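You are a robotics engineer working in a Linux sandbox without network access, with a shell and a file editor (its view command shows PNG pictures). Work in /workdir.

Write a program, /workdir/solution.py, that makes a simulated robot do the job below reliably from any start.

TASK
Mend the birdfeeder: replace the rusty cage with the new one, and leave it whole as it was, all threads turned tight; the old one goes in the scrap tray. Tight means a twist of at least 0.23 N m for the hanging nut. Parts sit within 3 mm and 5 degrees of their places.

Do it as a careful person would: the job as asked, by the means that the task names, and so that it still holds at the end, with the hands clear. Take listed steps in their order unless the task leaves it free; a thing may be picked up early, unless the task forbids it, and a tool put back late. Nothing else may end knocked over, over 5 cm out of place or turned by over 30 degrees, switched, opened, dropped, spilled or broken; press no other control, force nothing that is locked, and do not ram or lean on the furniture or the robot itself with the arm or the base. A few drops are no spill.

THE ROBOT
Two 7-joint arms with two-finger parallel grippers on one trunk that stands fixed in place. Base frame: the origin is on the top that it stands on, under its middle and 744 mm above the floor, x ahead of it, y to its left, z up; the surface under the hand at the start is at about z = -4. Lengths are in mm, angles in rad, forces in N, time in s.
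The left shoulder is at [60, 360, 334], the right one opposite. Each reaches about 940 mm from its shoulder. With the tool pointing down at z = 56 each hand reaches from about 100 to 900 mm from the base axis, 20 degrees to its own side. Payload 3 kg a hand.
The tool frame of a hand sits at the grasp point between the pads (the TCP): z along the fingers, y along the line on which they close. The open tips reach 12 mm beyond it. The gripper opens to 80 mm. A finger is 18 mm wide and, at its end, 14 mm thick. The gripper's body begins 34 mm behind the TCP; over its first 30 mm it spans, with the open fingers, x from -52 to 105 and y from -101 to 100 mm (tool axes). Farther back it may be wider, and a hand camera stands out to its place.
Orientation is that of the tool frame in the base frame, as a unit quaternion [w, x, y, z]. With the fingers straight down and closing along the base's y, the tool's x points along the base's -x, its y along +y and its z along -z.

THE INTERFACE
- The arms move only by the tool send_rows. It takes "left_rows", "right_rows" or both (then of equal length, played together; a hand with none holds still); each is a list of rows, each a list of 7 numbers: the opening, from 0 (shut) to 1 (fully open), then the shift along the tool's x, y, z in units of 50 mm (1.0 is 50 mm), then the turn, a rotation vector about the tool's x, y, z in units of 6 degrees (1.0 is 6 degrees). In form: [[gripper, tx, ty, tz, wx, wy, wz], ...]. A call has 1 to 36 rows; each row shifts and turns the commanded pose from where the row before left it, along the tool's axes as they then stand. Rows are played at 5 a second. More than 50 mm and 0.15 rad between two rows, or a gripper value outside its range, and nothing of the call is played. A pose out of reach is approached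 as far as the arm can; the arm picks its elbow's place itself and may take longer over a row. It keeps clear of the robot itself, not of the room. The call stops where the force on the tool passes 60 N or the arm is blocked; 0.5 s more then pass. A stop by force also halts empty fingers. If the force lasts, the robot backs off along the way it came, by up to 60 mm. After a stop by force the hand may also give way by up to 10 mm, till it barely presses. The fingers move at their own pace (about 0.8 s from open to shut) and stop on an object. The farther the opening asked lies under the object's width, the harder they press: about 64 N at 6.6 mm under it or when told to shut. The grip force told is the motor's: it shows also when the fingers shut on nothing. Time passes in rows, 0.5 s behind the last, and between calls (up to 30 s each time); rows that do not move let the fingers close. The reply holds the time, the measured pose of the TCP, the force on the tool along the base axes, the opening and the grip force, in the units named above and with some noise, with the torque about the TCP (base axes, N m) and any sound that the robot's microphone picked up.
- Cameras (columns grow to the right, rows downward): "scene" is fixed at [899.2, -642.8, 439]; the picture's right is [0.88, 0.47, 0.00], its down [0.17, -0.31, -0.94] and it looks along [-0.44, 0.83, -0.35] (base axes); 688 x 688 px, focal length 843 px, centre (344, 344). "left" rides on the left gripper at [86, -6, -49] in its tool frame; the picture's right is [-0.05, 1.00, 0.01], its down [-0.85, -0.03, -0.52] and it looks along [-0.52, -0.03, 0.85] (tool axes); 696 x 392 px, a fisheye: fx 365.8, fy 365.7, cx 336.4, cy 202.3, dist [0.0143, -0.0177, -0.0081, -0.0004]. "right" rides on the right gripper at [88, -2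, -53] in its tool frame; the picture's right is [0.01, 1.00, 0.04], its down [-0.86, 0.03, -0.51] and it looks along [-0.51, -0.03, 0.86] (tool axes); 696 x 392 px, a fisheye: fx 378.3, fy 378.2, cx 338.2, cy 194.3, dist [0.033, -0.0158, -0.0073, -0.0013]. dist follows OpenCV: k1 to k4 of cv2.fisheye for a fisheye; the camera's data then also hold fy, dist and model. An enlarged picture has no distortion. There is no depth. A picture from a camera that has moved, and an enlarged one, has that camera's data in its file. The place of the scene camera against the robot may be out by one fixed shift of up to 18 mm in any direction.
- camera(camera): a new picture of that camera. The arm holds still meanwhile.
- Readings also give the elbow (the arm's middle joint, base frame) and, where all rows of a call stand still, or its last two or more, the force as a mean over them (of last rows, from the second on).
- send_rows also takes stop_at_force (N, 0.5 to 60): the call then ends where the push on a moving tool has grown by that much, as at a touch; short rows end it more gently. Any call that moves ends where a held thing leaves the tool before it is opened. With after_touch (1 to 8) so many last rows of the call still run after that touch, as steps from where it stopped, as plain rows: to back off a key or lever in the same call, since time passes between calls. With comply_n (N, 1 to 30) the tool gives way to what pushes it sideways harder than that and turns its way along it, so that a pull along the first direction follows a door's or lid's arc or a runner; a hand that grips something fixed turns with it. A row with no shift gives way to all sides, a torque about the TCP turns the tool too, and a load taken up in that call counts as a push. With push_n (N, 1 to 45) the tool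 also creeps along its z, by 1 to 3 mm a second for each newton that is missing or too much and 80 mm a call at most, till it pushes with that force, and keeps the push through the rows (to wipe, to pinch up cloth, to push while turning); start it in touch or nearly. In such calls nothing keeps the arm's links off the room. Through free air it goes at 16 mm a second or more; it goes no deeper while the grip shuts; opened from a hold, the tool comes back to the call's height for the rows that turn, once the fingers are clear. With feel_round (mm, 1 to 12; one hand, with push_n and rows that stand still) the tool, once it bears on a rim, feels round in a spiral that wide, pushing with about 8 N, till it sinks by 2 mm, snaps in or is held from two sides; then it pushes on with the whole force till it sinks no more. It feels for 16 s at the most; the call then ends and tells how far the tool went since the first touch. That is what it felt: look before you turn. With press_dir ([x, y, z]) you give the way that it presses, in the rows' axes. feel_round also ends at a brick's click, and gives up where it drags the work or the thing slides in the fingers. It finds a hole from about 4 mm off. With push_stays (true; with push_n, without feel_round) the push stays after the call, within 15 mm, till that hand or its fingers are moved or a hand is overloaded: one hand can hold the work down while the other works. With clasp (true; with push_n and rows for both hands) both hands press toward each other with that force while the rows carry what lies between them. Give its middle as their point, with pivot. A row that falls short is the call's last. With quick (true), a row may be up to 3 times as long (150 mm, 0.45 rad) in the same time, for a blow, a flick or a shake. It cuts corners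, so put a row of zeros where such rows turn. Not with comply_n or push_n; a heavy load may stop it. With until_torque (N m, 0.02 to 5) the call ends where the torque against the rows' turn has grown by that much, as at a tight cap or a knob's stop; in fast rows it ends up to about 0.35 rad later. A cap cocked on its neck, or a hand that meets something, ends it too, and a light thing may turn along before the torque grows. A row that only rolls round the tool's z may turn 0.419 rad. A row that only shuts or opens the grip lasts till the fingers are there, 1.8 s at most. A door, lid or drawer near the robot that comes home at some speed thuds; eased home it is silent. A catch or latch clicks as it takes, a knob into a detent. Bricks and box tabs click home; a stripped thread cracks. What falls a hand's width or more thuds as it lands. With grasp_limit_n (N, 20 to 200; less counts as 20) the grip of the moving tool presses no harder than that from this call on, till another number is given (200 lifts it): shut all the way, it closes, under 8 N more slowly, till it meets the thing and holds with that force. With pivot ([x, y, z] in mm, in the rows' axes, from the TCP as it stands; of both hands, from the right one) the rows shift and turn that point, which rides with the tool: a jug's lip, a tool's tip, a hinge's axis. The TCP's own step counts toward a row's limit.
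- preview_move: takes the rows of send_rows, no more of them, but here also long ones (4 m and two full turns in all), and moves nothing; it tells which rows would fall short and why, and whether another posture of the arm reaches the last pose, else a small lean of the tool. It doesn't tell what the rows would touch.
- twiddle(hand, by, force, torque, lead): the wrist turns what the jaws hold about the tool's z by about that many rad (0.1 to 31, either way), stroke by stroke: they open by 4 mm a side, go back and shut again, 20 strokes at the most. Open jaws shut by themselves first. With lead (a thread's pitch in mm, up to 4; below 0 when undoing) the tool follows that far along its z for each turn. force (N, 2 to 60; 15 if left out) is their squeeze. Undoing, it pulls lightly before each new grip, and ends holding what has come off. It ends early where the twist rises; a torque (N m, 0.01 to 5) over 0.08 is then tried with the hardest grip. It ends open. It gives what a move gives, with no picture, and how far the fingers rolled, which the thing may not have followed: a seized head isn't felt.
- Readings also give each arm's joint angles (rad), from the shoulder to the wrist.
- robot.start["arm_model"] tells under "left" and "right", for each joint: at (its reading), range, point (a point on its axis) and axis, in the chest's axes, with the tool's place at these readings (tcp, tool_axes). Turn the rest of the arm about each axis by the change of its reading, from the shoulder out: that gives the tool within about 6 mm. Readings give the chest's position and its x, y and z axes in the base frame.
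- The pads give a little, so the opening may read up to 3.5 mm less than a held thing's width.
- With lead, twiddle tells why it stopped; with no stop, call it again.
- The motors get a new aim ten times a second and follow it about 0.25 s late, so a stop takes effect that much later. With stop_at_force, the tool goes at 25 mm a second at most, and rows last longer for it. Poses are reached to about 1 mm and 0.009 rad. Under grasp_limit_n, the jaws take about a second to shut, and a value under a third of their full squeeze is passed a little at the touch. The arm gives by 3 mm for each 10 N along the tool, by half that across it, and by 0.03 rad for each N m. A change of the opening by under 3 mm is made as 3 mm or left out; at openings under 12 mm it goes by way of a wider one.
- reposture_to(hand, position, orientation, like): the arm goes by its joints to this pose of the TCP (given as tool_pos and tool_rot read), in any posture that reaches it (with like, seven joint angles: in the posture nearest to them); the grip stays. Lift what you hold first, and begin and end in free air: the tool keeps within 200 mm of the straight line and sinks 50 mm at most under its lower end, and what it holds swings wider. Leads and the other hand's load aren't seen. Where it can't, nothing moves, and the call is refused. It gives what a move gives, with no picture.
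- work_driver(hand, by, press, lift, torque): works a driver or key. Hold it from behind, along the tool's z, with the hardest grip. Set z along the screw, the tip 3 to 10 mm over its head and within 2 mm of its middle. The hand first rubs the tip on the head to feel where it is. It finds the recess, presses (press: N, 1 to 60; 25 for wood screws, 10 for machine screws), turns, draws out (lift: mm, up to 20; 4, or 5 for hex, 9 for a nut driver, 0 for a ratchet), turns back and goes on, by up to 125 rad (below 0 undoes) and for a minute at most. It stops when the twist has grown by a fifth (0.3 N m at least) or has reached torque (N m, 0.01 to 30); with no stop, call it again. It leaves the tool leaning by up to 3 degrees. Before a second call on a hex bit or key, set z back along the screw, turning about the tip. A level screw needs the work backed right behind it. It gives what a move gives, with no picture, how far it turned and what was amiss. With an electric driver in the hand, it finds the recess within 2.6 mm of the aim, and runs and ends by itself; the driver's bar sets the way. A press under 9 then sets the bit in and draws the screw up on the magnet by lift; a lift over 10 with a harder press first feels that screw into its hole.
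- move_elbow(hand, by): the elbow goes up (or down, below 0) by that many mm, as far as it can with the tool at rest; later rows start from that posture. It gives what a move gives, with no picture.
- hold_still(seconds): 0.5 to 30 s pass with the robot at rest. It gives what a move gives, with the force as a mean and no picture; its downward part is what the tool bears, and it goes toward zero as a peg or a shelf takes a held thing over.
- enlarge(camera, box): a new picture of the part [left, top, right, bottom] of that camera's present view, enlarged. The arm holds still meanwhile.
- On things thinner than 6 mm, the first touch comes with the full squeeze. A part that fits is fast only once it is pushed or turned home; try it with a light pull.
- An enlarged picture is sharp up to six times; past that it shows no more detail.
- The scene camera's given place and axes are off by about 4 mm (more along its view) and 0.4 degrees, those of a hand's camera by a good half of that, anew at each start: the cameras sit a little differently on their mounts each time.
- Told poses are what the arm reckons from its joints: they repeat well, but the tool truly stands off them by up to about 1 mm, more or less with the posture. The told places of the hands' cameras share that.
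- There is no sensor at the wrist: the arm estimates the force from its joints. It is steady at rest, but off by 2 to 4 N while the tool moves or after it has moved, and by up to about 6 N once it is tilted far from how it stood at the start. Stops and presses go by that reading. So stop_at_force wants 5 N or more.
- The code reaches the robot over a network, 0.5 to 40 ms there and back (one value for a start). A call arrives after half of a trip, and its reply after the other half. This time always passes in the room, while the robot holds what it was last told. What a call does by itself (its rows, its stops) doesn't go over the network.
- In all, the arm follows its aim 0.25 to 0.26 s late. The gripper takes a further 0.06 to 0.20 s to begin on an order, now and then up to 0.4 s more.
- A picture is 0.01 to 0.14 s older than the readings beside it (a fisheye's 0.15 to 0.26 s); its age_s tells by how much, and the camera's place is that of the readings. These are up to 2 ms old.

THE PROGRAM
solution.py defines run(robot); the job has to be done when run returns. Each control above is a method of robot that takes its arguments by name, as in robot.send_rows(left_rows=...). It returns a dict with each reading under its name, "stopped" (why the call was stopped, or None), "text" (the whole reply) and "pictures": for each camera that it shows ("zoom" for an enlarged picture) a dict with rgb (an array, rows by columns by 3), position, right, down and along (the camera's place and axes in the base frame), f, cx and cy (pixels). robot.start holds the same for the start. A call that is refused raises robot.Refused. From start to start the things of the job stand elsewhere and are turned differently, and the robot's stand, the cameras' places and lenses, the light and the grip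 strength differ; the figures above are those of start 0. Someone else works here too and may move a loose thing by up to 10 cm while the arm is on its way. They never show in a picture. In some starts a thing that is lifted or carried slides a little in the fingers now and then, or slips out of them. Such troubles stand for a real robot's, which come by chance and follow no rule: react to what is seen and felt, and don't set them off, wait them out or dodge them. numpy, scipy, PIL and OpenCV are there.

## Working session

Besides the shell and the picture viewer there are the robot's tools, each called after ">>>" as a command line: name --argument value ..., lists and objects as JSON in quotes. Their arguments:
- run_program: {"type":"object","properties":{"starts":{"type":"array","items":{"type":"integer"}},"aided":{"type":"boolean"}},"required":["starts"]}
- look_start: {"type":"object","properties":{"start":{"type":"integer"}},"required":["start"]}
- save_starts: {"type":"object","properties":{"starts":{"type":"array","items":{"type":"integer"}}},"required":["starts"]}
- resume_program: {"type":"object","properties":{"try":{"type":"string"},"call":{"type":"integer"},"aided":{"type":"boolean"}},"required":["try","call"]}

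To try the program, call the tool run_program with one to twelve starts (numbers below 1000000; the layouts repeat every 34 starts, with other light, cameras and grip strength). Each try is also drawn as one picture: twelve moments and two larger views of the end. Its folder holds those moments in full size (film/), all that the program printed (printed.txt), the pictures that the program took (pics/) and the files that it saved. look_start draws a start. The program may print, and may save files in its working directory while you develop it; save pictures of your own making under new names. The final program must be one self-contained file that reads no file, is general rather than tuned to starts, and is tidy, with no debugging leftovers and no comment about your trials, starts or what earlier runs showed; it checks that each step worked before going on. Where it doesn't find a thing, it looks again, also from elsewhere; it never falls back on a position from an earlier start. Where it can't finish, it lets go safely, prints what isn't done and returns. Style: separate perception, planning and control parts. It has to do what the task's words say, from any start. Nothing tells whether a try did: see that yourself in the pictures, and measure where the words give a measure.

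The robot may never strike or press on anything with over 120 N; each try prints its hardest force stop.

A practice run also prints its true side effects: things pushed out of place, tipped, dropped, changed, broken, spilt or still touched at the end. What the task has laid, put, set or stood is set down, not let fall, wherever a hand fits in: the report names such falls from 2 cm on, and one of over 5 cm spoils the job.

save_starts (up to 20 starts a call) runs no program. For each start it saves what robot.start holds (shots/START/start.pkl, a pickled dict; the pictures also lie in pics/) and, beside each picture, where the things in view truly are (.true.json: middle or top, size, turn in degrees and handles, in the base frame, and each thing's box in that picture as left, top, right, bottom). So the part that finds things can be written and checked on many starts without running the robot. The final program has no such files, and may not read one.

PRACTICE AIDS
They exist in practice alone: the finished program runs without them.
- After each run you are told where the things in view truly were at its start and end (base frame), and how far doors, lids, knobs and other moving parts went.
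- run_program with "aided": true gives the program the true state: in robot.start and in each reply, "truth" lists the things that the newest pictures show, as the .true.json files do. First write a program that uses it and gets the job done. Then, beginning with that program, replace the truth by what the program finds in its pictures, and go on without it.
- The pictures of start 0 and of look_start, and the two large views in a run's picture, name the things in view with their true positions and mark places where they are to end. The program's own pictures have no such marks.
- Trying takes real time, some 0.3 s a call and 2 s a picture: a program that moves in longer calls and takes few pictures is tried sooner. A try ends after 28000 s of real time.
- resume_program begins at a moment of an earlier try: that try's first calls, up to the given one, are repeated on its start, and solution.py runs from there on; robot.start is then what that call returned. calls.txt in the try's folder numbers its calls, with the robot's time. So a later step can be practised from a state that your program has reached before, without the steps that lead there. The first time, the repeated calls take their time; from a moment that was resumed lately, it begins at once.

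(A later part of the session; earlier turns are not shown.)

```bash
cd /workdir && cat src/c_scene.py src/d_plan.py
```

```text
CELL = 4.0
GRID = np.dstack(np.meshgrid(np.arange(120, 860, CELL), np.arange(-560, 660, CELL), [0.0], indexing="ij"))


def from_above(view, image, height):
    """An image of a view, laid out on the grid of a level plane."""
    return sample(image.astype(np.float32), view.project(GRID + height * UP))


def under(points, layer):
    """The values of a layer of the grid under these points."""
    return sample(np.asarray(layer, np.float32), (points - GRID[0, 0])[..., 1::-1] / CELL)


def grid_distance(point):
    return np.hypot(GRID[..., 0] - point[0], GRID[..., 1] - point[1])


def disc(radius):
    return cv2.getStructuringElement(cv2.MORPH_ELLIPSE, (2 * int(round(radius / CELL)) + 1,) * 2)


def sweep(views, shape, rest, scale, region, count=3):
    """The best matching places on the grid for a part that rests like `rest`, with their scores."""
    cells = GRID[region] + rest.p
    body = scale * skin(shape, 24) @ rest.R.T
    tint = sum(sample(view.colour(shape.colour), view.project(cells[:, None] + body)).mean(1) for view in views)
    cells = cells[np.argsort(-tint)[:min(int((tint > 0.3).sum()), 6000)]]
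    scores = np.zeros(len(cells))
    tiles = (cells[:, :2] // 70) @ [1000, 1]
    for tile in np.unique(tiles):
        places = cells[tiles == tile]
        for view in views:
            lines = outline(shape, Pose(places.mean(0), rest.R), scale, view)
            scores[tiles == tile] += match(view, shape, lines, places, rest.R, scale, 2.0)
    best = []
    while len(best) < count and scores.max(initial=0) > 0:
        best.append((scores.max(), Pose(cells[scores.argmax()], rest.R)))
        scores[np.linalg.norm(cells - cells[scores.argmax()], axis=1) < 25] = 0
    return best


def find_standing(views, shapes, scales, floor):
    """The best fit of any of the shapes, standing anywhere, at about one of the scales; or None."""
    everywhere = np.ones(GRID.shape[:2], bool)
    fits = [fit_part(views, shape, pose, scale, likely(6, 8), scale_spread=0.02) for shape in shapes
            for _, pose in sweep(views, shape, upright(floor * UP), np.mean(scales), everywhere, 1) for scale in scales]
    return max(fits, key=lambda fit: fit.quality, default=None)


def likely_places(views, shape, scale, floor, region):
    """Points where wide views suggest the part, standing or lying; the likeliest first."""
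    turns = [tipped(0)] + [tipped(np.pi / 2, direction) for direction in np.arange(4) * np.pi / 4]
    guesses = [guess for axes in turns
               for guess in sweep(views, shape, shape.resting(scale, axes, floor * UP), scale, region)]
    places = []
    for _, pose in sorted(guesses, key=lambda guess: -guess[0]):
        middle = pose.along(scale * shape.height / 2)
        if all(apart(middle, place) > shape.radius + 15 for place in places):
            places.append(at_height(middle, floor))
    return places


def find_tumbled(views, shape, scale, place):
    """The best fit, in close-ups, of a part that rests in any way near a place; or None."""
    def fit_from(pose):
        leaning = 0.15 if pose.lean > STANDING else 0
        spin = [0, 0, 0, *0.4 * pose.R[:, 2]]
        return fit_part(views, shape, pose, scale, np.column_stack([likely(4, 6, leaning, leaning), spin]))

    def evidence(fit):
        return fit.evidence * (1.03 if fit.pose.lean < 0.01 else 1)

    guesses, near = [], grid_distance(place) < 25 + shape.height / 2
    for lean, count in ((0, 1), (0.35, 5), (0.7, 8), (1.15, 10), (1.57, 14), (2.0, 10), (2.5, 8), (np.pi, 1)):
        if not (shape.reversible and lean > 1.6):
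            turns = [tipped(lean, direction, spin) for direction in np.arange(count) * 2 * np.pi / count
                     for spin in ((0, 1.05, 2.1) if shape.ring else (0,))]
            found = [guess for axes in turns
                     for guess in sweep(views, shape, shape.resting(scale, axes, place[2] * UP), scale, near, 1)]
            guesses += sorted(found, key=lambda guess: -guess[0])[:2]
    fits = sorted((fit_from(pose) for _, pose in guesses), key=evidence)[-3:]
    return max(fits + [fit_from(fit.pose) for fit in fits], key=evidence, default=None)


def calibrate(sightings):
    """A hand camera's offset (tool axes), a factor for the scale, and the places of the marks.

    `sightings` holds, for each mark, views from several hand poses and where they put it.
    """
    count = len(sightings)
    rows, sums = [], []
    for index, seen in enumerate(sightings):
        for view, mark in seen:
            ray = mark - view.pose.p
            trust = np.eye(3) - 0.7 * np.outer(unit(ray), unit(ray))
            rows.append(trust @ np.column_stack([-view.hand[0].R, -ray, np.kron(np.eye(count)[index], np.eye(3))]))
            sums.append(trust @ view.pose.p)
    rows, sums = np.vstack(rows), np.hstack(sums)
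    weights = np.ones(len(sums))
    for _ in range(8):
        solution = np.linalg.lstsq(rows * weights[:, None], sums * weights, rcond=None)[0]
        misses = np.linalg.norm((rows @ solution - sums).reshape(-1, 3), axis=1)
        weights = np.repeat(1 / np.hypot(1, misses / 0.7), 3)
    return solution[:3], solution[3], solution[4:].reshape(-1, 3), float(np.median(misses))


def find_tray(views, floor):
    """The corners of the scrap tray's rim, or None."""
    red, seen = 0, 0
    for view in views:
        mask = np.uint8(from_above(view, view.colour("red"), floor + TRAY_HEIGHT) > 0.5)
        shown = from_above(view, np.ones(view.size[::-1]), floor + TRAY_HEIGHT) > 0.99
        red, seen = red + mask * shown, seen + shown
    mask = cv2.morphologyEx(np.uint8((red >= seen) & (red > 0)), cv2.MORPH_CLOSE, disc(12))
    blobs = cv2.findContours(mask, cv2.RETR_EXTERNAL, cv2.CHAIN_APPROX_NONE)[0]
    for blob in sorted(blobs, key=cv2.contourArea, reverse=True):
        box = cv2.minAreaRect(GRID[blob[:, 0, 1], blob[:, 0, 0], :2].astype(np.float32))
        if 85 < min(box[1]) < 170 and 130 < max(box[1]) < 230:
            return np.column_stack([cv2.boxPoints(box), np.full(4, floor + TRAY_HEIGHT)])
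    return None


def bare_board(views, floor, feeder, board):
    """The cells that show the smooth, plain board which the feeder stands on; `board` are those known before."""
    near = (grid_distance(feeder) > 95) & (grid_distance(feeder) < 170)
    bare = np.zeros(near.shape, bool)
    for view in views:
        tone = cv2.GaussianBlur(view.tone, (0, 0), 0.9)
        grey = tone.mean(2)
        slope = np.hypot(cv2.Sobel(grey, cv2.CV_32F, 1, 0), cv2.Sobel(grey, cv2.CV_32F, 0, 1)) / 8
        slope = from_above(view, cv2.dilate(slope, np.ones((3, 3))), floor)
        hue = from_above(view, -np.diff(tone, axis=2), floor)
        grain = np.percentile(slope[slope > 0], 10)
        plain = (slope > 0) & (slope < 0.008 + 1.6 * grain) & (hue.sum(2) > 0.1)
        if (plain & near).sum() > 100:
            plain &= np.abs(hue - np.median(hue[plain & near], axis=0)).max(2) < 0.075
            bare |= ndimage.binary_opening(plain, disc(8))
    labels = ndimage.label(ndimage.binary_opening(bare, disc(14)))[0]
    patches = [labels == label for label in np.unique(labels[near | board]) if label]
    patches = [patch for patch in patches if patch.sum() > 1000 or board[patch].mean() > 0.8]
    return ndimage.binary_closing(sum(patches, 0 * labels), disc(12))


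def find_stand(board, accounted):
    """The heights of the leaflet's stand: the largest patch of the board that is not accounted for.

    It stands along the board's edge and leans back toward the robot.
    """
    corners = cv2.boxPoints(cv2.minAreaRect(np.argwhere(board)[:, ::-1].astype(np.int32)))
    covered = cv2.fillConvexPoly(np.zeros(board.shape, np.uint8), np.int32(corners), 1) > accounted
    labels, count = ndimage.label(ndimage.binary_opening(covered, disc(44)))
    if not count:
        return np.zeros(board.shape)
    stand = labels == 1 + np.bincount(labels.flat)[1:].argmax()
    edges = unit(corners - np.roll(corners, 1, axis=0))[:, ::-1]
    ahead, aside = (GRID[..., :2] @ edges[edges[:, axis].argmax()] for axis in (0, 1))
    strips = aside // 20
    front = np.median(ndimage.maximum(ahead[stand], strips[stand], np.unique(strips[stand])))
    foot = aside[stand & (ahead > front - 80)]
    beside = (aside < foot.min() - 12) | (aside > foot.max() + 12)
    return np.clip(STAND_SLOPE * (front + 6 - ahead), 0, STAND_HEIGHT) * ~beside
# ======================================================================================
# Planning: grips, ways and parking places
# ======================================================================================

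# The rod stands out of a part by more than the fingers' length, so the hand leans aside.
GRIP_TILT = np.pi / 4
GRIP_AZIMUTHS = {"right": np.radians([125, 105, 145, 85, 165]), "left": np.radians([220, 200, 240, 180, 260, 160])}
STROKE_SPAN = np.radians([160, 340])      # the right wrist turns the nut between these azimuths
AZIMUTHS = np.radians(sorted(range(75, 390, 15), key=lambda angle: abs(angle - 215)))
TILTS = np.radians(np.arange(-60, 61, 5))
MARGIN = 12.0
FINGER_ROOM = 28.0                        # the fingers come down this much wider than the part


def box_points(low, high, spacing=14.0):
    axes = [np.linspace(a, b, int(np.ceil((b - a) / spacing)) + 1) for a, b in zip(low, high)]
    return np.stack(np.meshgrid(*axes), -1).reshape(-1, 3)


FINGER = np.vstack([box_points((-9, 0, -6), (9, 14, FINGER_TIP)), box_points((-12, 0, -22), (12, 28, -22))])
PALM = np.vstack([box_points((-24, -102, -34), (24, 102, -34)),
                  box_points((-32, -102, -100), (-32, 102, -45)),
                  box_points((-54, -40, -100), (-54, 40, -58)),
                  box_points((-48, -45, -290), (-48, 45, -100)),
                  box_points((40, -50, -34), (108, 50, -34)),
                  box_points((115, -50, -95), (115, 50, -50))])
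WRIST = -207.0      # where the wrist's joints lie along the tool's z


def hand_points(width):
    finger = FINGER + (0, min(width, 80) / 2, 0)
    return np.vstack([finger, finger * (1, -1, 1), PALM])


def arm_points(shoulder, tool, width):
    """Points under the hand and the forearm."""
    wrist = tool.along(WRIST)
    forearm = box_points((0, -60, 0), (250, 60, 0), 25)
    forearm[:, 2] = 0.3 * np.maximum(forearm[:, 0] - 130, 0) - 75
    forearm = upright(wrist, np.arctan2(*(shoulder - wrist)[1::-1])).place(forearm)
    return np.vstack([tool.place(hand_points(width)), forearm])


def between(start, goal, fractions):
    """Tool poses on the way from one to another; the wrist rolls the way that it can."""
    roll = UP * (goal.azimuth - start.azimuth)
    rest = rotation_vector(start.R.T @ rotation(-roll) @ goal.R)
    return [Pose(start.p + t * (goal.p - start.p), rotation(t * roll) @ start.R @ rotation(t * rest))
            for t in fractions]


def straightened(tool):
    return Pose(tool.p, tool_axes(tool.azimuth))


class Reach:
    """Where an arm can take its tool: within its range, over the bench and off the other arm."""

    def __init__(self, shoulder):
        self.shoulder, self.outward = shoulder, np.sign(shoulder[1])
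        self.misses = []      # poses that have proved to be out of reach all the same

    def strain(self, tool):
        """How far the wrist rolls past the point where the elbow begins to swing aside for it."""
        back = self.shoulder - tool.along(WRIST)
        if self.outward * (tool.azimuth - np.arctan2(back[1], back[0]) % (2 * np.pi)) > 2.5:
            return np.inf
        x, y, _ = back @ tool.R
        return np.arctan2(self.outward * y, x) - 1.15 - 0.85 * tool.R[2, 0]

    def __contains__(self, tool):
        back = self.shoulder - tool.along(WRIST)
        missed = any(apart(tool.p, miss.p) < 40 and np.abs(tool.R - miss.R).max() < 0.25 for miss in self.misses)
        return (320 < np.linalg.norm(back) < 770 and -70 < self.outward * back[1] < 590
                and unit(back) @ tool.R[:, 2] > -0.7 and self.strain(tool) < 0.45 and not missed)


class Ground:
    """The board: where it is bare, and how high things stand on it, with a margin round them."""

    def __init__(self, floor, bare, heights):
        self.floor, self.bare, self.heights = floor, bare, heights.astype(np.float32)

    def plus(self, points):
        heights = np.zeros(self.heights.shape, np.float32)
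        cells = np.clip(np.round((points - GRID[0, 0])[:, :2] / CELL).astype(int), 0, np.array(heights.shape) - 1)
        np.maximum.at(heights, tuple(cells.T), np.maximum(points[:, 2] - self.floor, 5))
        return Ground(self.floor, self.bare, np.maximum(self.heights, cv2.dilate(heights, disc(MARGIN))))

    @cached_property
    def trimmed(self):
        """The same with hardly any margin."""
        return Ground(self.floor, self.bare, cv2.erode(self.heights, disc(MARGIN - CELL)))

    def headroom(self, points):
        return points[..., 2] - self.floor - under(points, self.heights)

    def cruise_height(self, start, goal, points):
        """The TCP's height at which these points, in tool axes, pass over everything on the way."""
        swept = np.vstack([Pose(at_height(pose.p, 0), pose.R).place(points)
                           for pose in between(start, goal, np.linspace(0, 1, 30))])
        return max(20 - self.headroom(swept).min(), self.floor + 55 - swept[:, 2].min())

    def routes(self, start, goal, points):
        """Ways up and across to above the goal: the direct one, and one with the fingers straight down."""
        for stops in ([start, goal], [start, straightened(start), straightened(goal), goal]):
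            height = max(self.cruise_height(a, b, points) for a, b in zip(stops, stops[1:]))
            if apart(start.p, goal.p) < 15 and abs(start.azimuth - goal.azimuth) < 0.3:
                height = min(height, max(start.p[2], goal.p[2]))
            yield [stop.moved(UP * max(height - stop.p[2], 0)) for stop in stops]

    def room(self, radius):
        """For each cell, how far a part of that radius could be shifted from it and still stand well."""
        return np.minimum(CELL * ndimage.distance_transform_edt(self.heights == 0) - radius,
                          CELL * ndimage.distance_transform_edt(self.bare) - min(radius + 8, 50))

    def way_out(self, points):
        """The shift that gets a hemmed-in thing farthest from all others, without leaving the board."""
        gap = CELL * (ndimage.distance_transform_edt(self.heights == 0) - ndimage.distance_transform_edt(self.heights))
        return max((60 * heading(angle) for angle in np.radians(range(0, 360, 10))),
                   key=lambda shift: sum(under(points + share * shift, gap).min() for share in (0.25, 0.5, 1))
                   + 30 * under(points + shift, self.bare).mean())


@dataclass
class Grip:
    """A hand on a part."""
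    side: str
    tool: Pose
    pose: Pose           # of the part
    reachable: bool
    touching: int        # number of the arm's points that would touch something
    cramp: int           # number of those that come near something, and more for a strained wrist

    @property
    def free(self):
        return self.reachable and not self.touching

    @property
    def easy(self):
        return self.free and not self.cramp


def working_sides(shape):
    """The right hand turns the nut and reaches the scrap tray; either hand may carry the other parts."""
    return ["right"] if shape in (NUT, OLD_CAGE) else ["right", "left"]


def grip_pose(shape, pose, scale, axes):
    """A part is held high if the fingers come from above it, and by its middle if from its side."""
    height = shape.hold - 6 + 6 * np.clip(-axes[:, 2] @ pose.R[:, 2] / 0.7, -1.2, 1)
    tool = Pose(pose.along(scale * height) - PAD_MIDDLE * axes[:, 2], axes)
    hand = tool.place(hand_points(scale * shape.waist + FINGER_ROOM))
    return tool.moved(UP * np.clip(pose.place(shape.hull(scale))[:, 2].min() + 2 - hand[:, 2].min(), 0, 5))


def placing_pose(axes, hold, point):
    """The tool pose nearest to these axes that stands the held part upright on the point."""
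    axes = swing((axes @ hold.R)[:, 2], UP) @ axes
    return Pose(point - axes @ hold.p, axes)


def viewing_poses(reach, mount, place, feeder):
    """Two tool poses whose camera looks down on a place, from the side away from the feeder; or None."""
    away = np.arctan2(*(place - feeder)[1::-1])
    for axes in (tool_axes(azimuth, 0.5) for azimuth in AZIMUTHS):
        tools = [Pose(place + 340 * UP + 85 * heading(away + turn) - axes @ mount.p, axes) for turn in (-0.9, 0.9)]
        if all(tool in reach and reach.strain(tool) < 0 for tool in tools):
            return tools
    return None


def stroke_azimuth(nut, wanted):
    """The azimuth nearest to the wanted one at which the pads lie flat on the nut's eye."""
    return (nut.yaw - wanted + np.pi / 2) % np.pi + wanted - np.pi / 2


def threading_azimuth(eye, target):
    """An azimuth that leaves the wrist half a turn and lets that eye see in between the fingers."""
    azimuths = np.radians(np.arange(300, 415, 5))
    across = np.abs(np.sin(azimuths - np.arctan2(*(eye - target)[1::-1])))
    return azimuths[np.argmin(np.abs(across - 0.5) + 0.1 * np.abs(azimuths - STROKE_SPAN[1]))]


@dataclass
class Planner:
    ground: Ground
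    reaches: dict
    scale: float
    feeder: np.ndarray

    def plus(self, points):
        return replace(self, ground=self.ground.plus(points))

    def judge(self, shape, pose, side, tool, shut=False):
        reach = self.reaches[side]
        points = arm_points(reach.shoulder, tool, 0 if shut else self.scale * shape.waist + FINGER_ROOM)
        return Grip(side, tool, pose, tool in reach, np.sum(self.ground.trimmed.headroom(points) < 1),
                    np.sum(self.ground.headroom(points) < 1) + 20 * (reach.strain(tool) > 0))

    def effort(self, grip):
        return (30 * grip.cramp + apart(self.reaches[grip.side].shoulder, grip.pose.p)
                + 60 * abs(grip.tool.azimuth - GRIP_AZIMUTHS[grip.side][0]))

    def working_grips(self, shape, pose, sides):
        """The grips with which a standing part can go on and off the rod, the handiest first."""
        if shape.ring:
            choices = [(side, tool_axes(azimuth)) for side in sides for azimuth in AZIMUTHS
                       if abs(np.sin(azimuth - pose.yaw)) < 0.7]
        else:
            choices = [(side, tool_axes(azimuth, GRIP_TILT)) for side in sides for azimuth in GRIP_AZIMUTHS[side]]
        for side, axes in choices:
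            yield self.judge(shape, pose, side, grip_pose(shape, pose, self.scale, swing(UP, pose.R[:, 2]) @ axes))

    def working_grip(self, shape, pose, side=None):
        """The one that leaves the hand the most room; on the nut, best with the pads along its eye."""
        def cost(grip):
            askew = abs(grip.tool.R[:, 1] @ pose.R[:, 0]) + (grip.tool.azimuth < 2.5) if shape.ring else 0
            return not grip.reachable, grip.touching, self.effort(grip) + 400 * askew
        return min(self.working_grips(shape, pose, [side] if side else working_sides(shape)), key=cost)

    def free_places(self, shape):
        """Points of the board where the part has room, the best first."""
        room = self.ground.room(self.scale * shape.radius)
        cost = (grid_distance(self.feeder) - 6 * np.minimum(room, 30)
                + 2 * np.maximum(self.feeder[0] - 120 - GRID[..., 0], 0))
        cost[room < 0] = np.inf
        while np.isfinite(cost.min()):
            point = GRID[np.unravel_index(cost.argmin(), cost.shape)] + self.ground.floor * UP
            cost[grid_distance(point) < 12] = np.inf
            yield point

    def parking_spots(self, shape):
        """Grips on the part at places where it can be set down and taken up again, the best first."""
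        found = []
        for point in self.free_places(shape):
            if all(apart(point, other) > 40 for other in found):
                side = "right" if point[1] < self.feeder[1] else working_sides(shape)[-1]
                grips = (grip for yaw in ((0.6, 2.2) if shape.ring else (0,))
                         for grip in self.working_grips(shape, upright(point, yaw), [side]))
                if spot := next((grip for grip in grips if grip.easy), None):
                    found.append(point)
                    yield spot

    def parking(self, shapes):
        """A spot for the first of the parts that leaves room for the others, or None."""
        for spot in islice(self.parking_spots(shapes[0]), 10):
            if len(shapes) == 1 or self.plus(spot.pose.place(shapes[0].hull(self.scale))).parking(shapes[1:]):
                return spot
        return None

    def righting(self, shape, hold):
        """The least lean at which a held part can be set down without toppling, and the tool's tilt for it."""
        ups = np.array([tool_axes(0, tilt)[2] for tilt in TILTS])
        leans = np.arccos(np.clip(ups @ hold.R[:, 2], -1, 1))
        lowest = (np.vstack([hold.place(shape.hull(self.scale)), FINGER]) @ ups.T).min(0)
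        topples = (shape.height > 60) & (leans > 0.3) & (leans < 1.35)
        return min(zip(leans + np.pi * (topples | ((PALM @ ups.T).min(0) < lowest + 2)), TILTS))

    def rescue_grips(self, shape, pose):
        """All grips from above across the axis of a part, however it lies."""
        hull = shape.hull(self.scale)
        for axes in (tool_axes(azimuth, tilt) for azimuth in AZIMUTHS for tilt in TILTS):
            skew = axes[:, 1] @ pose.R[:, 2]
            if abs(skew) < 0.3:
                axes = swing(axes[:, 1], unit(axes[:, 1] - skew * pose.R[:, 2])) @ axes
                tool = grip_pose(shape, pose, self.scale, axes)
                x, y, z = (tool.inverse() @ pose).place(hull).T
                between_pads = (np.abs(x) < 9) & (z < FINGER_TIP)
                if z.min() > -33 and np.abs(y[between_pads]).max() < self.scale * (shape.waist / 2 + 2.5):
                    yield from (self.judge(shape, pose, side, tool) for side in self.reaches)

    def rescue_grip(self, shape, pose):
        """The free grip that lets a part be turned the most upright, or None."""
        def cost(grip):
            lean, tilt = self.righting(shape, grip.tool.inverse() @ grip.pose)
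            return self.effort(grip) + 3000 * lean + 200 * abs(tilt) + 500 * (grip.side not in working_sides(shape))
        poses = [pose]
        if shape.reversible:
            poses.append(Pose(pose.along(self.scale * shape.height), pose.R @ tipped(np.pi)))
        return min((grip for end in poses for grip in self.rescue_grips(shape, end) if grip.free), key=cost, default=None)

    def drawing_out(self, shape, pose):
        """Shut fingers that bear on a low part just behind its top, and the shift to draw it out by; or None."""
        body = pose.place(shape.hull(self.scale))
        shift, height = self.ground.way_out(body), np.ptp(body[:, 2])
        top = at_height(body.mean(0), body[:, 2].max()) - 0.22 * height * unit(shift)
        if height > 90:
            return None
        sides = sorted(self.reaches, key=lambda side: apart(self.reaches[side].shoulder, top))
        for tilt, side, azimuth in product(sorted(TILTS, key=abs), sides, AZIMUTHS):
            axes = tool_axes(azimuth, tilt)
            tool = Pose(top - axes @ (-9 * np.sign(tilt), 0, FINGER_TIP), axes)
            stroke = (self.judge(shape, pose, side, tool.moved(share * shift), shut=True) for share in (0, 0.5, 1))
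            if all(grip.easy for grip in stroke):
                return side, tool, shift
        return None

    def placings(self, shape, side, hold, points):
        """Grips that hold a part just over these points, as upright as can be."""
        tilt = self.righting(shape, hold)[1]
        for point in points:
            for azimuth in AZIMUTHS:
                pose = shape.resting(self.scale, tool_axes(azimuth, tilt) @ hold.R, point)
                tool = pose.moved(6 * UP) @ hold.inverse()
                tool = tool.moved(UP * max(point[2] + 4 - tool.place(FINGER)[:, 2].min(), 0))
                yield self.judge(shape, pose, side, tool)

    def setting_down(self, shape, side, hold):
        """The tool pose for a held part over a parking spot, or else over any free place; or None."""
        spots = (spot.pose.p for spot in self.parking_spots(shape))
        good = (grip.tool for grip in self.placings(shape, side, hold, spots) if grip.easy)
        fair = (grip.tool for grip in self.placings(shape, side, hold, self.free_places(shape)) if grip.free)
        return next(good, None) or next(fair, None)
```

```bash
cd /workdir && cat src/e_control.py; sed -n 1,330p src/f_job.py
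```

```text
# ======================================================================================
# Control: arms, grippers and cameras
# ======================================================================================

SAG = 0.13      # mm per N by which a pushing tool drifts away from its shoulder


class Link:
    """Passes calls to the robot and keeps the newest readings."""

    def __init__(self, robot):
        self.robot, self.readings = robot, dict(robot.start)

    def call(self, name, **arguments):
        try:
            reply = getattr(self.robot, name)(**arguments)
        except self.robot.Refused as refusal:
            raise Trouble(f"the robot refused {name}: {refusal}") from refusal
        self.readings.update(reply)
        return reply


class Arm:
    def __init__(self, link, side):
        self.link, self.side = link, side
        start = link.robot.start
        self.reach = Reach(np.add(start["chest position"], start["arm_model"][side]["point"][0]))
        self.optics = start["pictures"][side]
        self.mount = self.tool.inverse() @ Lens(self.optics).pose
        self.camera_offset = np.zeros(3)
        self.opening = 1.0
        self.held = None      # the part in the fingers
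        self.hold = None      # its pose in tool axes

    def read(self, name):
        return np.array(self.link.readings[f"{self.side}_{name}"], float)

    @property
    def tool(self):
        return Pose(self.read("tool_pos"), Rotation.from_quat(np.roll(self.read("tool_rot"), -1)).as_matrix())

    @property
    def width(self):
        return float(self.read("grip_width"))

    @property
    def lens(self):
        return Lens(self.optics, self.tool @ self.mount.moved(self.camera_offset))

    def row(self, shift=(0, 0, 0), turn=(0, 0, 0)):
        return [float(v) for v in (self.opening, *np.divide(shift, 50), *np.degrees(turn) / 6)]

    def rows_along(self, path):
        steps = [a.inverse() @ b for a, b in zip(path, path[1:])]
        return [self.row(step.p, rotation_vector(step.R)) for step in steps]

    def rows_to(self, goal, step):
        start = self.tool
        path = between(start, goal, np.linspace(0, 1, 9))
        turn = 8 * max(np.linalg.norm(rotation_vector(a.R.T @ b.R)) for a, b in zip(path, path[1:]))
        count = int(max(np.linalg.norm(goal.p - start.p) / step, turn / 0.14)) + 1
        return self.rows_along(between(start, goal, np.linspace(0, 1, count + 1)))

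    def can_follow(self, stops):
        """Whether the robot says that the tool gets through these poses."""
        path = [self.tool]
        for stop in stops:
            path += between(path[-1], stop, np.linspace(0, 1, 8)[1:])
        reply = self.link.call("preview_move", **{f"{self.side}_rows": self.rows_along(path)})
        return "fall short" not in reply["text"]

    def roll_rows(self, angle, step=0.4):
        count = int(abs(angle) / step) + 1
        return [self.row(turn=UP * angle / count)] * count

    def play(self, rows, **options):
        """Plays rows; returns why they were stopped, or None."""
        for first in range(0, len(rows), 36):
            reply = self.link.call("send_rows", **{f"{self.side}_rows": rows[first:first + 36]}, **options)
            if self.held and self.width < (2.5 if self.held.ring else 12):
                part, self.held = self.held, None
                raise Trouble(f"the {part.name} has left the fingers")
            if reply["stopped"]:
                return reply["stopped"]
        return None

    def move(self, goal, step=40.0):
        """A straight move through free air."""
        stopped = self.play(self.rows_to(goal, step))
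        if stopped and self.held:
            self.play([self.row()] * 4)
        if stopped or np.linalg.norm(self.tool.p - goal.p) > 5:
            raise Trouble(f"the {self.side} hand did not get to {goal.p.round()}: {stopped or 'it fell short'}")

    def feel_to(self, goal, step=5.0, force=10.0):
        """A slow move that ends at a touch; tells whether there was one."""
        stopped = self.play(self.rows_to(goal, step), stop_at_force=force)
        if stopped and self.held:
            self.play([self.row()] * 2)
        return bool(stopped)

    def rise_to(self, height, step=40.0):
        if height > self.tool.p[2] + 2:
            self.move(Pose(at_height(self.tool.p, height), self.tool.R), step)

    def jaws(self, opening):
        if opening != self.opening:
            self.opening, self.held = opening, None
            self.play([self.row()] * 2)

    def release(self):
        """Opens the fingers a little and rises clear of what they held."""
        self.jaws(min(1.0, (self.width + 24) / 80))
        self.rise_to(self.tool.p[2] + 55, 15)

    @contextmanager
    def pressing(self, force):
        """Bears down on what is gripped without dragging it sideways, and eases off afterwards."""
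        shift = -SAG * force * unit(at_height(self.tool.p - self.reach.shoulder, 0))
        count = 1 + int(force / 20)
        try:
            self.play([self.row(shift @ self.tool.R / count)] * count + [self.row()] * count, push_n=force)
            yield
        finally:
            self.play([self.row(-shift @ self.tool.R / count)] * count + [self.row()] * (count + 3), push_n=1)

    def view(self, reply):
        return View(next(iter(reply["pictures"].values())), self.tool.R @ self.camera_offset, (self.tool, self.width))

    def picture(self):
        self.play([self.row()])
        return self.view(self.link.call("camera", camera=self.side))

    def close_up(self, points, margin):
        """An enlarged picture of the points and a margin (mm) round them."""
        self.play([self.row()])
        return self.view(self.link.call("enlarge", camera=self.side, box=self.lens.box_round(points, margin)))


class SceneCamera:
    """The fixed camera. Its place is known only roughly, so it is aligned on a part before use."""

    def __init__(self, link):
        self.link, self.optics, self.offset = link, link.robot.start["pictures"]["scene"], np.zeros(3)

    def close_up(self, points, margin, arm):
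        box = Lens(self.optics).box_round(points - self.offset, margin)
        reply = self.link.call("enlarge", camera="scene", box=box)
        return View(reply["pictures"]["zoom"], self.offset, (arm.tool, arm.width))

# ======================================================================================
# The job
# ======================================================================================

AS_FOUND = (BASE, OLD_CAGE, COLLAR, HOOD, NUT)
MENDED = (BASE, NEW_CAGE, COLLAR, HOOD, NUT)
TIGHT = 0.23
GOOD_FIT = 0.45     # quality that confirms a part where it is expected,
NEW_FIT = 0.5       # that finds it elsewhere,
SURE_FIT = 0.7      # and that ends the search
LEAST_TINT = {"green": 0.52, "brass": 0.4, "steel": 0.4, "rust": 0.2}
MOST_TRIES = 12     # for each step
OFFSETS = ((0, 0, 0), (2, 0, 0), (-2, 0, 0), (0, 2, 0), (0, -2, 0))      # of the tries at the rod's tip
LOOK_DOWN = tool_axes(np.pi, 0.58)
OVERVIEWS = [{"left": (540, 290, 410), "right": (540, -130, 410)},
             {"left": (640, 150, 400), "right": (600, -300, 400)},
             {"left": (600, 350, 400), "right": (450, -20, 400)}]
ASIDE = {"left": (430, 340, 410), "right": (520, -330, 410)}


class Whereabouts(dict):
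    """The poses of the parts that have been found and are not in a hand."""

    def __missing__(self, part):
        raise Trouble(f"the {part.name} is not to be seen")


class Workbench:
    """What is known of the things on the board, and the looks that keep it up to date."""

    def __init__(self, robot):
        link = Link(robot)
        self.arms = {side: Arm(link, side) for side in ("left", "right")}
        self.scene, self.calibrated = SceneCamera(link), False
        self.stack = list(AS_FOUND)      # the parts that are together
        self.poses = Whereabouts()
        self.board = np.zeros(GRID.shape[:2], bool)
        self.ground = Ground(0.0, self.board, 0 * self.board)
        self.scale = self.floor = self.tray = None

    def hull(self, part):
        return self.poses[part].place(part.hull(self.scale))

    def known_points(self, without=()):
        points = [self.hull(part) for part in self.poses if part not in without]
        if self.tray is not None:
            points += [np.linspace(a, b, 14) for a, b in zip(np.linspace(*self.tray[:2], 14),
                                                             np.linspace(*self.tray[:1:-1], 14))]
        return np.vstack(points)

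    def planner(self, without=(), hooded=False):
        """Plans among all things but some; if `hooded`, as if the hood were on already."""
        reaches = {side: arm.reach for side, arm in self.arms.items()}
        planner = Planner(self.ground.plus(self.known_points(without)), reaches, self.scale, self.poses[BASE].p)
        return planner.plus(self.seat(HOOD) + HOOD.hull(self.scale)) if hooded else planner

    @property
    def rod_tip(self):
        return at_height(self.poses[BASE].p, self.floor + self.scale * BASE.height)

    @property
    def tray_middle(self):
        return at_height(self.tray.mean(0), self.floor + TRAY_FLOOR)

    def seat(self, part):
        return at_height(self.poses[BASE].p, self.floor + self.scale * part.seat)

    def goes_on_next(self, part):
        return any(order[:len(self.stack) + 1] == (*self.stack, part) for order in (AS_FOUND, MENDED))

    def on_rod(self, part, pose):
        return apart(pose.p, self.rod_tip) < part.section[0][0] + 5

    def in_tray(self, part, inset):
        middle = self.hull(part).mean(0)
        return cv2.pointPolygonTest(np.float32(self.tray[:, :2]), tuple(middle[:2]), True) > inset

    def grip_for(self, part, pose=None, side=None):
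        """The best grip on a part, where it is or in another pose. The nut goes on after all the others."""
        pose = pose or self.poses[part]
        if self.on_rod(part, pose):
            planner = self.planner([part, *self.stack])
        else:
            planner = self.planner(MENDED[1:], hooded=True) if part is NUT else self.planner([part])
        return planner.working_grip(part, pose, side)

    def is_astray(self, part, wanted):
        """Whether a part has tumbled, lies in the way, or can't be gripped when its turn comes."""
        pose = self.poses[part]
        if part in self.stack or (self.on_rod(part, pose) if part is wanted else part is OLD_CAGE):
            return False
        in_the_way = apart(pose.p, self.rod_tip) < BASE.radius or part is not OLD_CAGE and self.in_tray(part, 0)
        due = part is wanted or part is NUT and wanted not in (OLD_CAGE, *self.stack)
        return in_the_way or pose.lean > STANDING or due and not self.grip_for(part).free

    def note(self, part, pose):
        if pose.lean < STANDING:
            pose = upright(pose.p, pose.yaw)
        if part in self.stack:
            for other in self.stack:
                old = self.poses[other]
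                self.poses[other] = Pose(at_height(pose.p, old.p[2]), old.R)
        self.poses[part] = pose

    def note_feeder(self, point, scale):
        self.floor, self.scale = point[2], scale
        for part in self.stack:
            self.poses[part] = upright(point + scale * part.seat * UP)

    def cross(self, arm, goal):
        """Goes up and across, over everything, till it is at or above the goal; with a load, slowly."""
        points, pace = hand_points(arm.width), 20.0 if arm.held else 40.0
        if arm.held:
            points = np.vstack([points, arm.hold.place(arm.held.hull(self.scale))])
        ground = self.planner().ground if self.board.any() else self.ground
        for stops in ground.routes(arm.tool, goal, points):
            if arm.can_follow([*stops, goal]):
                arm.rise_to(stops[0].p[2], 0.7 * pace)
                for stop in stops[1:]:
                    arm.move(stop, pace)
                return
        arm.reach.misses.append(goal)
        raise Trouble(f"the {arm.side} hand does not reach {goal.p.round()}")

    def travel(self, arm, goal):
        """Crosses and comes down; a load feels its way, in case something has been put there."""
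        self.cross(arm, goal)
        if arm.tool.p[2] > goal.p[2] + 1.5:
            if not arm.held:
                arm.move(goal, 20)
            elif arm.feel_to(goal, force=12):
                raise self.obstructed(arm)

    def obstructed(self, arm):
        """Marks the place under the held part as taken, and returns the trouble to report."""
        self.ground = self.ground.plus((arm.tool @ arm.hold).place(arm.held.hull(self.scale)))
        return Trouble(f"the {arm.held.name} met something above its place")

    def take_arm(self, side):
        """That arm, with the other one out of its way."""
        for other, arm in self.arms.items():
            if other != side and apart(arm.tool.p, ASIDE[other]) > 10:
                self.travel(arm, Pose(np.array(ASIDE[other], float), LOOK_DOWN))
        return self.arms[side]

    def overview(self, places):
        for side, arm in sorted(self.arms.items(), key=lambda item: -apart(item[1].tool.p, ASIDE[item[0]])):
            self.travel(arm, Pose(np.array(places[side], float), LOOK_DOWN))
            arm.jaws(1.0)
        return [arm.picture() for arm in self.arms.values()]

    def survey(self):
        """Finds everything anew, from further places if need be."""
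        views, workplace = [], min((arm.tool.p for arm in self.arms.values()), key=lambda point: point[2])
        for index, places in enumerate(OVERVIEWS):
            views += self.overview(places)
            missing = self.find_fixtures(views)
            if not missing and (not self.calibrated or self.find_parts(views, workplace, 40 * 3 ** index)):
                return
        if missing:
            raise Trouble(f"the {missing} is not to be seen")

    def stands_at(self, views, shape, pose):
        fit = fit_part(views, shape, pose, self.scale, likely(3, 2, yaw=0.1))
        return fit.quality > GOOD_FIT and apart(fit.pose.p, pose.p) < 8

    def find_fixtures(self, views):
        """Notes where feeder, tray and board are; returns the name of one that the views don't show."""
        for view in views:
            view.leave_out([])
        shapes = (FEEDER, BASE.among(self.stack))
        if BASE not in self.poses:
            fit = find_standing(views, shapes[:1], np.linspace(0.88, 1.12, 7), 0.0)
            if fit is None or fit.quality < GOOD_FIT:
                return FEEDER.name
            self.note_feeder(fit.pose.p, fit.scale)
        elif not any(self.stands_at(views, shape, self.poses[BASE]) for shape in shapes):
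            fit = find_standing(views, shapes, [self.scale], self.floor)
            if fit is None or fit.quality < GOOD_FIT:
                return FEEDER.name
            self.note(BASE, fit.pose)
        tray = find_tray(views, self.floor)
        if tray is None:
            return "scrap tray"
        bare = bare_board(views, self.floor, self.poses[BASE].p, self.board)
        if not bare.any():
            return "board"
        self.tray, self.board = tray, self.board | bare
        things = Ground(self.floor, bare, 0 * bare).plus(self.known_points()).heights > 0
        self.ground = Ground(self.floor, bare, find_stand(self.board, bare | things))
        return None

    def find_parts(self, views, workplace, beyond):
        """Notes where the loose parts are, up to that far beyond the board; tells whether all were found."""
        loose = [part for part in (NEW_CAGE, OLD_CAGE, HOOD, COLLAR, NUT) if part not in self.stack]
        for part in loose:
            if part in self.poses and not self.stands_at(self.masked(views, part), part, self.poses[part]):
                del self.poses[part]
        region = (CELL * ndimage.distance_transform_edt(~self.board) < beyond) & (self.ground.heights < 2 * beyond)
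        for part in loose:
            if part not in self.poses:
                places = likely_places(self.masked(views, part), part, self.scale, self.floor, region)
                self.find(part, places[:3] + [at_height(workplace, self.floor)])
        return all(part in self.poses for part in loose)

    def masked(self, views, part):
        """The views without the other parts, which might hide this one or be taken for it."""
        others = [other for other in self.poses if other is not part and (other is not BASE or part is HOOD)]
        for view in views:
            view.leave_out(map(self.hull, others))
        return views

    def inspect(self, part, place):
        """Two close-ups, from above, of a place where the part may be; none if no hand gets there."""
        for arm in sorted(self.arms.values(), key=lambda arm: apart(arm.reach.shoulder, place)):
            if tools := viewing_poses(arm.reach, arm.mount, place, self.rod_tip):
                self.take_arm(arm.side)
                for tool in tools:
                    self.cross(arm, tool)
                    yield arm.close_up(place + part.hull(self.scale), 15 + part.height / 2)
                return

    def close_fits(self, part, places):
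        """Fits of a part on the rod, which it may have slid down, and then at these places."""
        if self.goes_on_next(part):
            views, seated = list(self.inspect(part, self.seat(part))), upright(self.seat(part) + 2 * UP)
            yield fit_part(views, part.among(self.stack), seated, self.scale, likely(3, 3, 0.06, 0.8))
        for place in places:
            views = self.masked(list(self.inspect(part, place)), part)
            if views and (fit := find_tumbled(views, part, self.scale, place)):
                yield fit

    def find(self, part, places):
        """Notes a part where it shows best."""
        least = NEW_FIT
        for fit in self.close_fits(part, places):
            if fit.quality > least and fit.tint > LEAST_TINT[part.colour]:
                least = fit.quality
                self.note(part, fit.pose)
            if least > SURE_FIT:
                break
        coming_off = OLD_CAGE in (*self.stack, part) and self.goes_on_next(part)
        if coming_off and part in self.poses and self.on_rod(part, self.poses[part]):
            self.stack.append(part)

    def look_at(self, arm, part, spread):
        """The pose of a part from a close-up of where it should be."""
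        shape = part.among(self.stack) if part in self.stack else part
        fit = fit_part([arm.close_up(self.hull(part), 12)], shape, self.poses[part], self.scale, spread)
        if fit.quality < GOOD_FIT:
            self.forget(part)
            raise Trouble(f"the {part.name} is not where it should be")
        return fit.pose

    def forget(self, part):
        if part not in self.stack:
            del self.poses[part]

    def measure(self, arm, part, spread):
        """Looks at a part and notes its place."""
        pose = self.look_at(arm, part, spread)
        self.note(part, pose)
        return pose

    def sight(self, arm, part, axes, turn=0.8):
        """Goes over a part with open fingers and measures its pose. The nut may have turned by `turn`."""
        pose, clear = self.poses[part], self.hull(part)[:, 2].max() + 25 + 40 * np.hypot(*axes[:2, 2])
        self.travel(arm, Pose(at_height(pose.along(self.scale * part.hold), clear), axes))
        spread = likely(5, 3, 0.12, 0.12) if pose.lean > STANDING else likely(5, 3, yaw=turn if part.ring else 0)
        return self.measure(arm, part, spread)

    def measure_rod_tip(self, arm):
        """Notes where the rod stands out of the hood, which has some play round it."""
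        self.measure(arm, HOOD, likely(5, 2))
        view = arm.close_up(self.rod_tip[None], 15)
        fit = fit_part([view], ROD.among(self.stack), upright(self.seat(BASE)), self.scale, likely(1.5))
        if fit.quality < 0.3:
            raise Trouble("the rod's tip does not show")
        self.poses[BASE] = fit.pose

    def hood_lift(self, arm, most):
        """How far the hood is seen to have come up from its seat, if by that much at most."""
        view, halfway = arm.close_up(self.hull(HOOD), 12), self.poses[HOOD].moved(most / 2 * UP)
        fit = fit_part([view], HOOD.among(self.stack), halfway, self.scale, likely(2, 0.6 * most, 0.02))
        return fit.pose.p[2] - self.seat(HOOD)[2] if fit.quality > GOOD_FIT else 0.0

    def side_view(self, arm, points):
        """The scene camera's close-up of points just over the hood, or None if it can't see the hood."""
        hood = self.poses[HOOD]
        view = self.scene.close_up(self.hull(HOOD), 40, arm)
        sideways = np.vstack([12 * view.pose.R[:, :2], np.zeros((3, 2))])
        fit = fit_part([view], HOOD.among(self.stack), hood, self.scale, sideways)
        if fit.quality < GOOD_FIT:
            return None
        self.scene.offset = self.scene.offset + hood.p - fit.pose.p
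        return self.scene.close_up(points, 10, arm)

    def calibrate_cameras(self):
        """Measures the parts' size and how the cameras sit, by looking at the feeder from all sides."""
        arm = self.take_arm("right")
        azimuth = GRIP_AZIMUTHS["right"][0]
        top = self.sight(arm, NUT, tool_axes(azimuth, GRIP_TILT)).along(self.scale * NUT.height)
        brim = replace(HOOD, rims=HOOD.rims[:1], walls=()).among(self.stack)
        looks = [(azimuth, GRIP_TILT, -70), (azimuth, GRIP_TILT, 70)]
        looks += [(angle, 0, 0) for angle in np.linspace(*STROKE_SPAN, 3)]
        sightings = {HOOD: [], NUT: []}
        for angle, tilt, aside in looks:
            axes = tool_axes(angle, tilt)
            self.travel(arm, Pose(top + 30 * UP + aside * axes[:, 1], axes))
            for part, shape in ((HOOD, brim),) if aside else ((HOOD, brim), (NUT, NUT)):
                view = arm.close_up(self.hull(part), 14)
                fit = fit_part([view], shape, self.poses[part], self.scale, likely(6, 4, yaw=0.1))
                if fit.quality > GOOD_FIT:
                    sightings[part].append((view, fit.pose.p))
        if len(sightings[HOOD]) < 4 or len(sightings[NUT]) < 2:
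            raise Trouble("the feeder is not where it was")
        offset, factor, (hood, nut), miss = calibrate(sightings.values())
        if miss > 1.0:
            raise Trouble("the views of the feeder do not agree")
        arm.camera_offset = arm.camera_offset + offset
        nut = Pose(nut, self.poses[NUT].R)
        self.note_feeder(hood - factor * self.scale * HOOD.seat * UP, factor * self.scale)
        self.poses[NUT] = nut
        arm = self.take_arm("left")
        axes = tool_axes(GRIP_AZIMUTHS["left"][0], GRIP_TILT)
        self.travel(arm, Pose(top + 40 * UP, axes))
        fit = fit_part([arm.close_up(self.hull(HOOD), 10)], brim, self.poses[HOOD], self.scale, likely(4, 4))
        if fit.quality < GOOD_FIT or np.linalg.norm(fit.pose.p - hood) > 12:
            raise Trouble("the feeder is not where it was")
```

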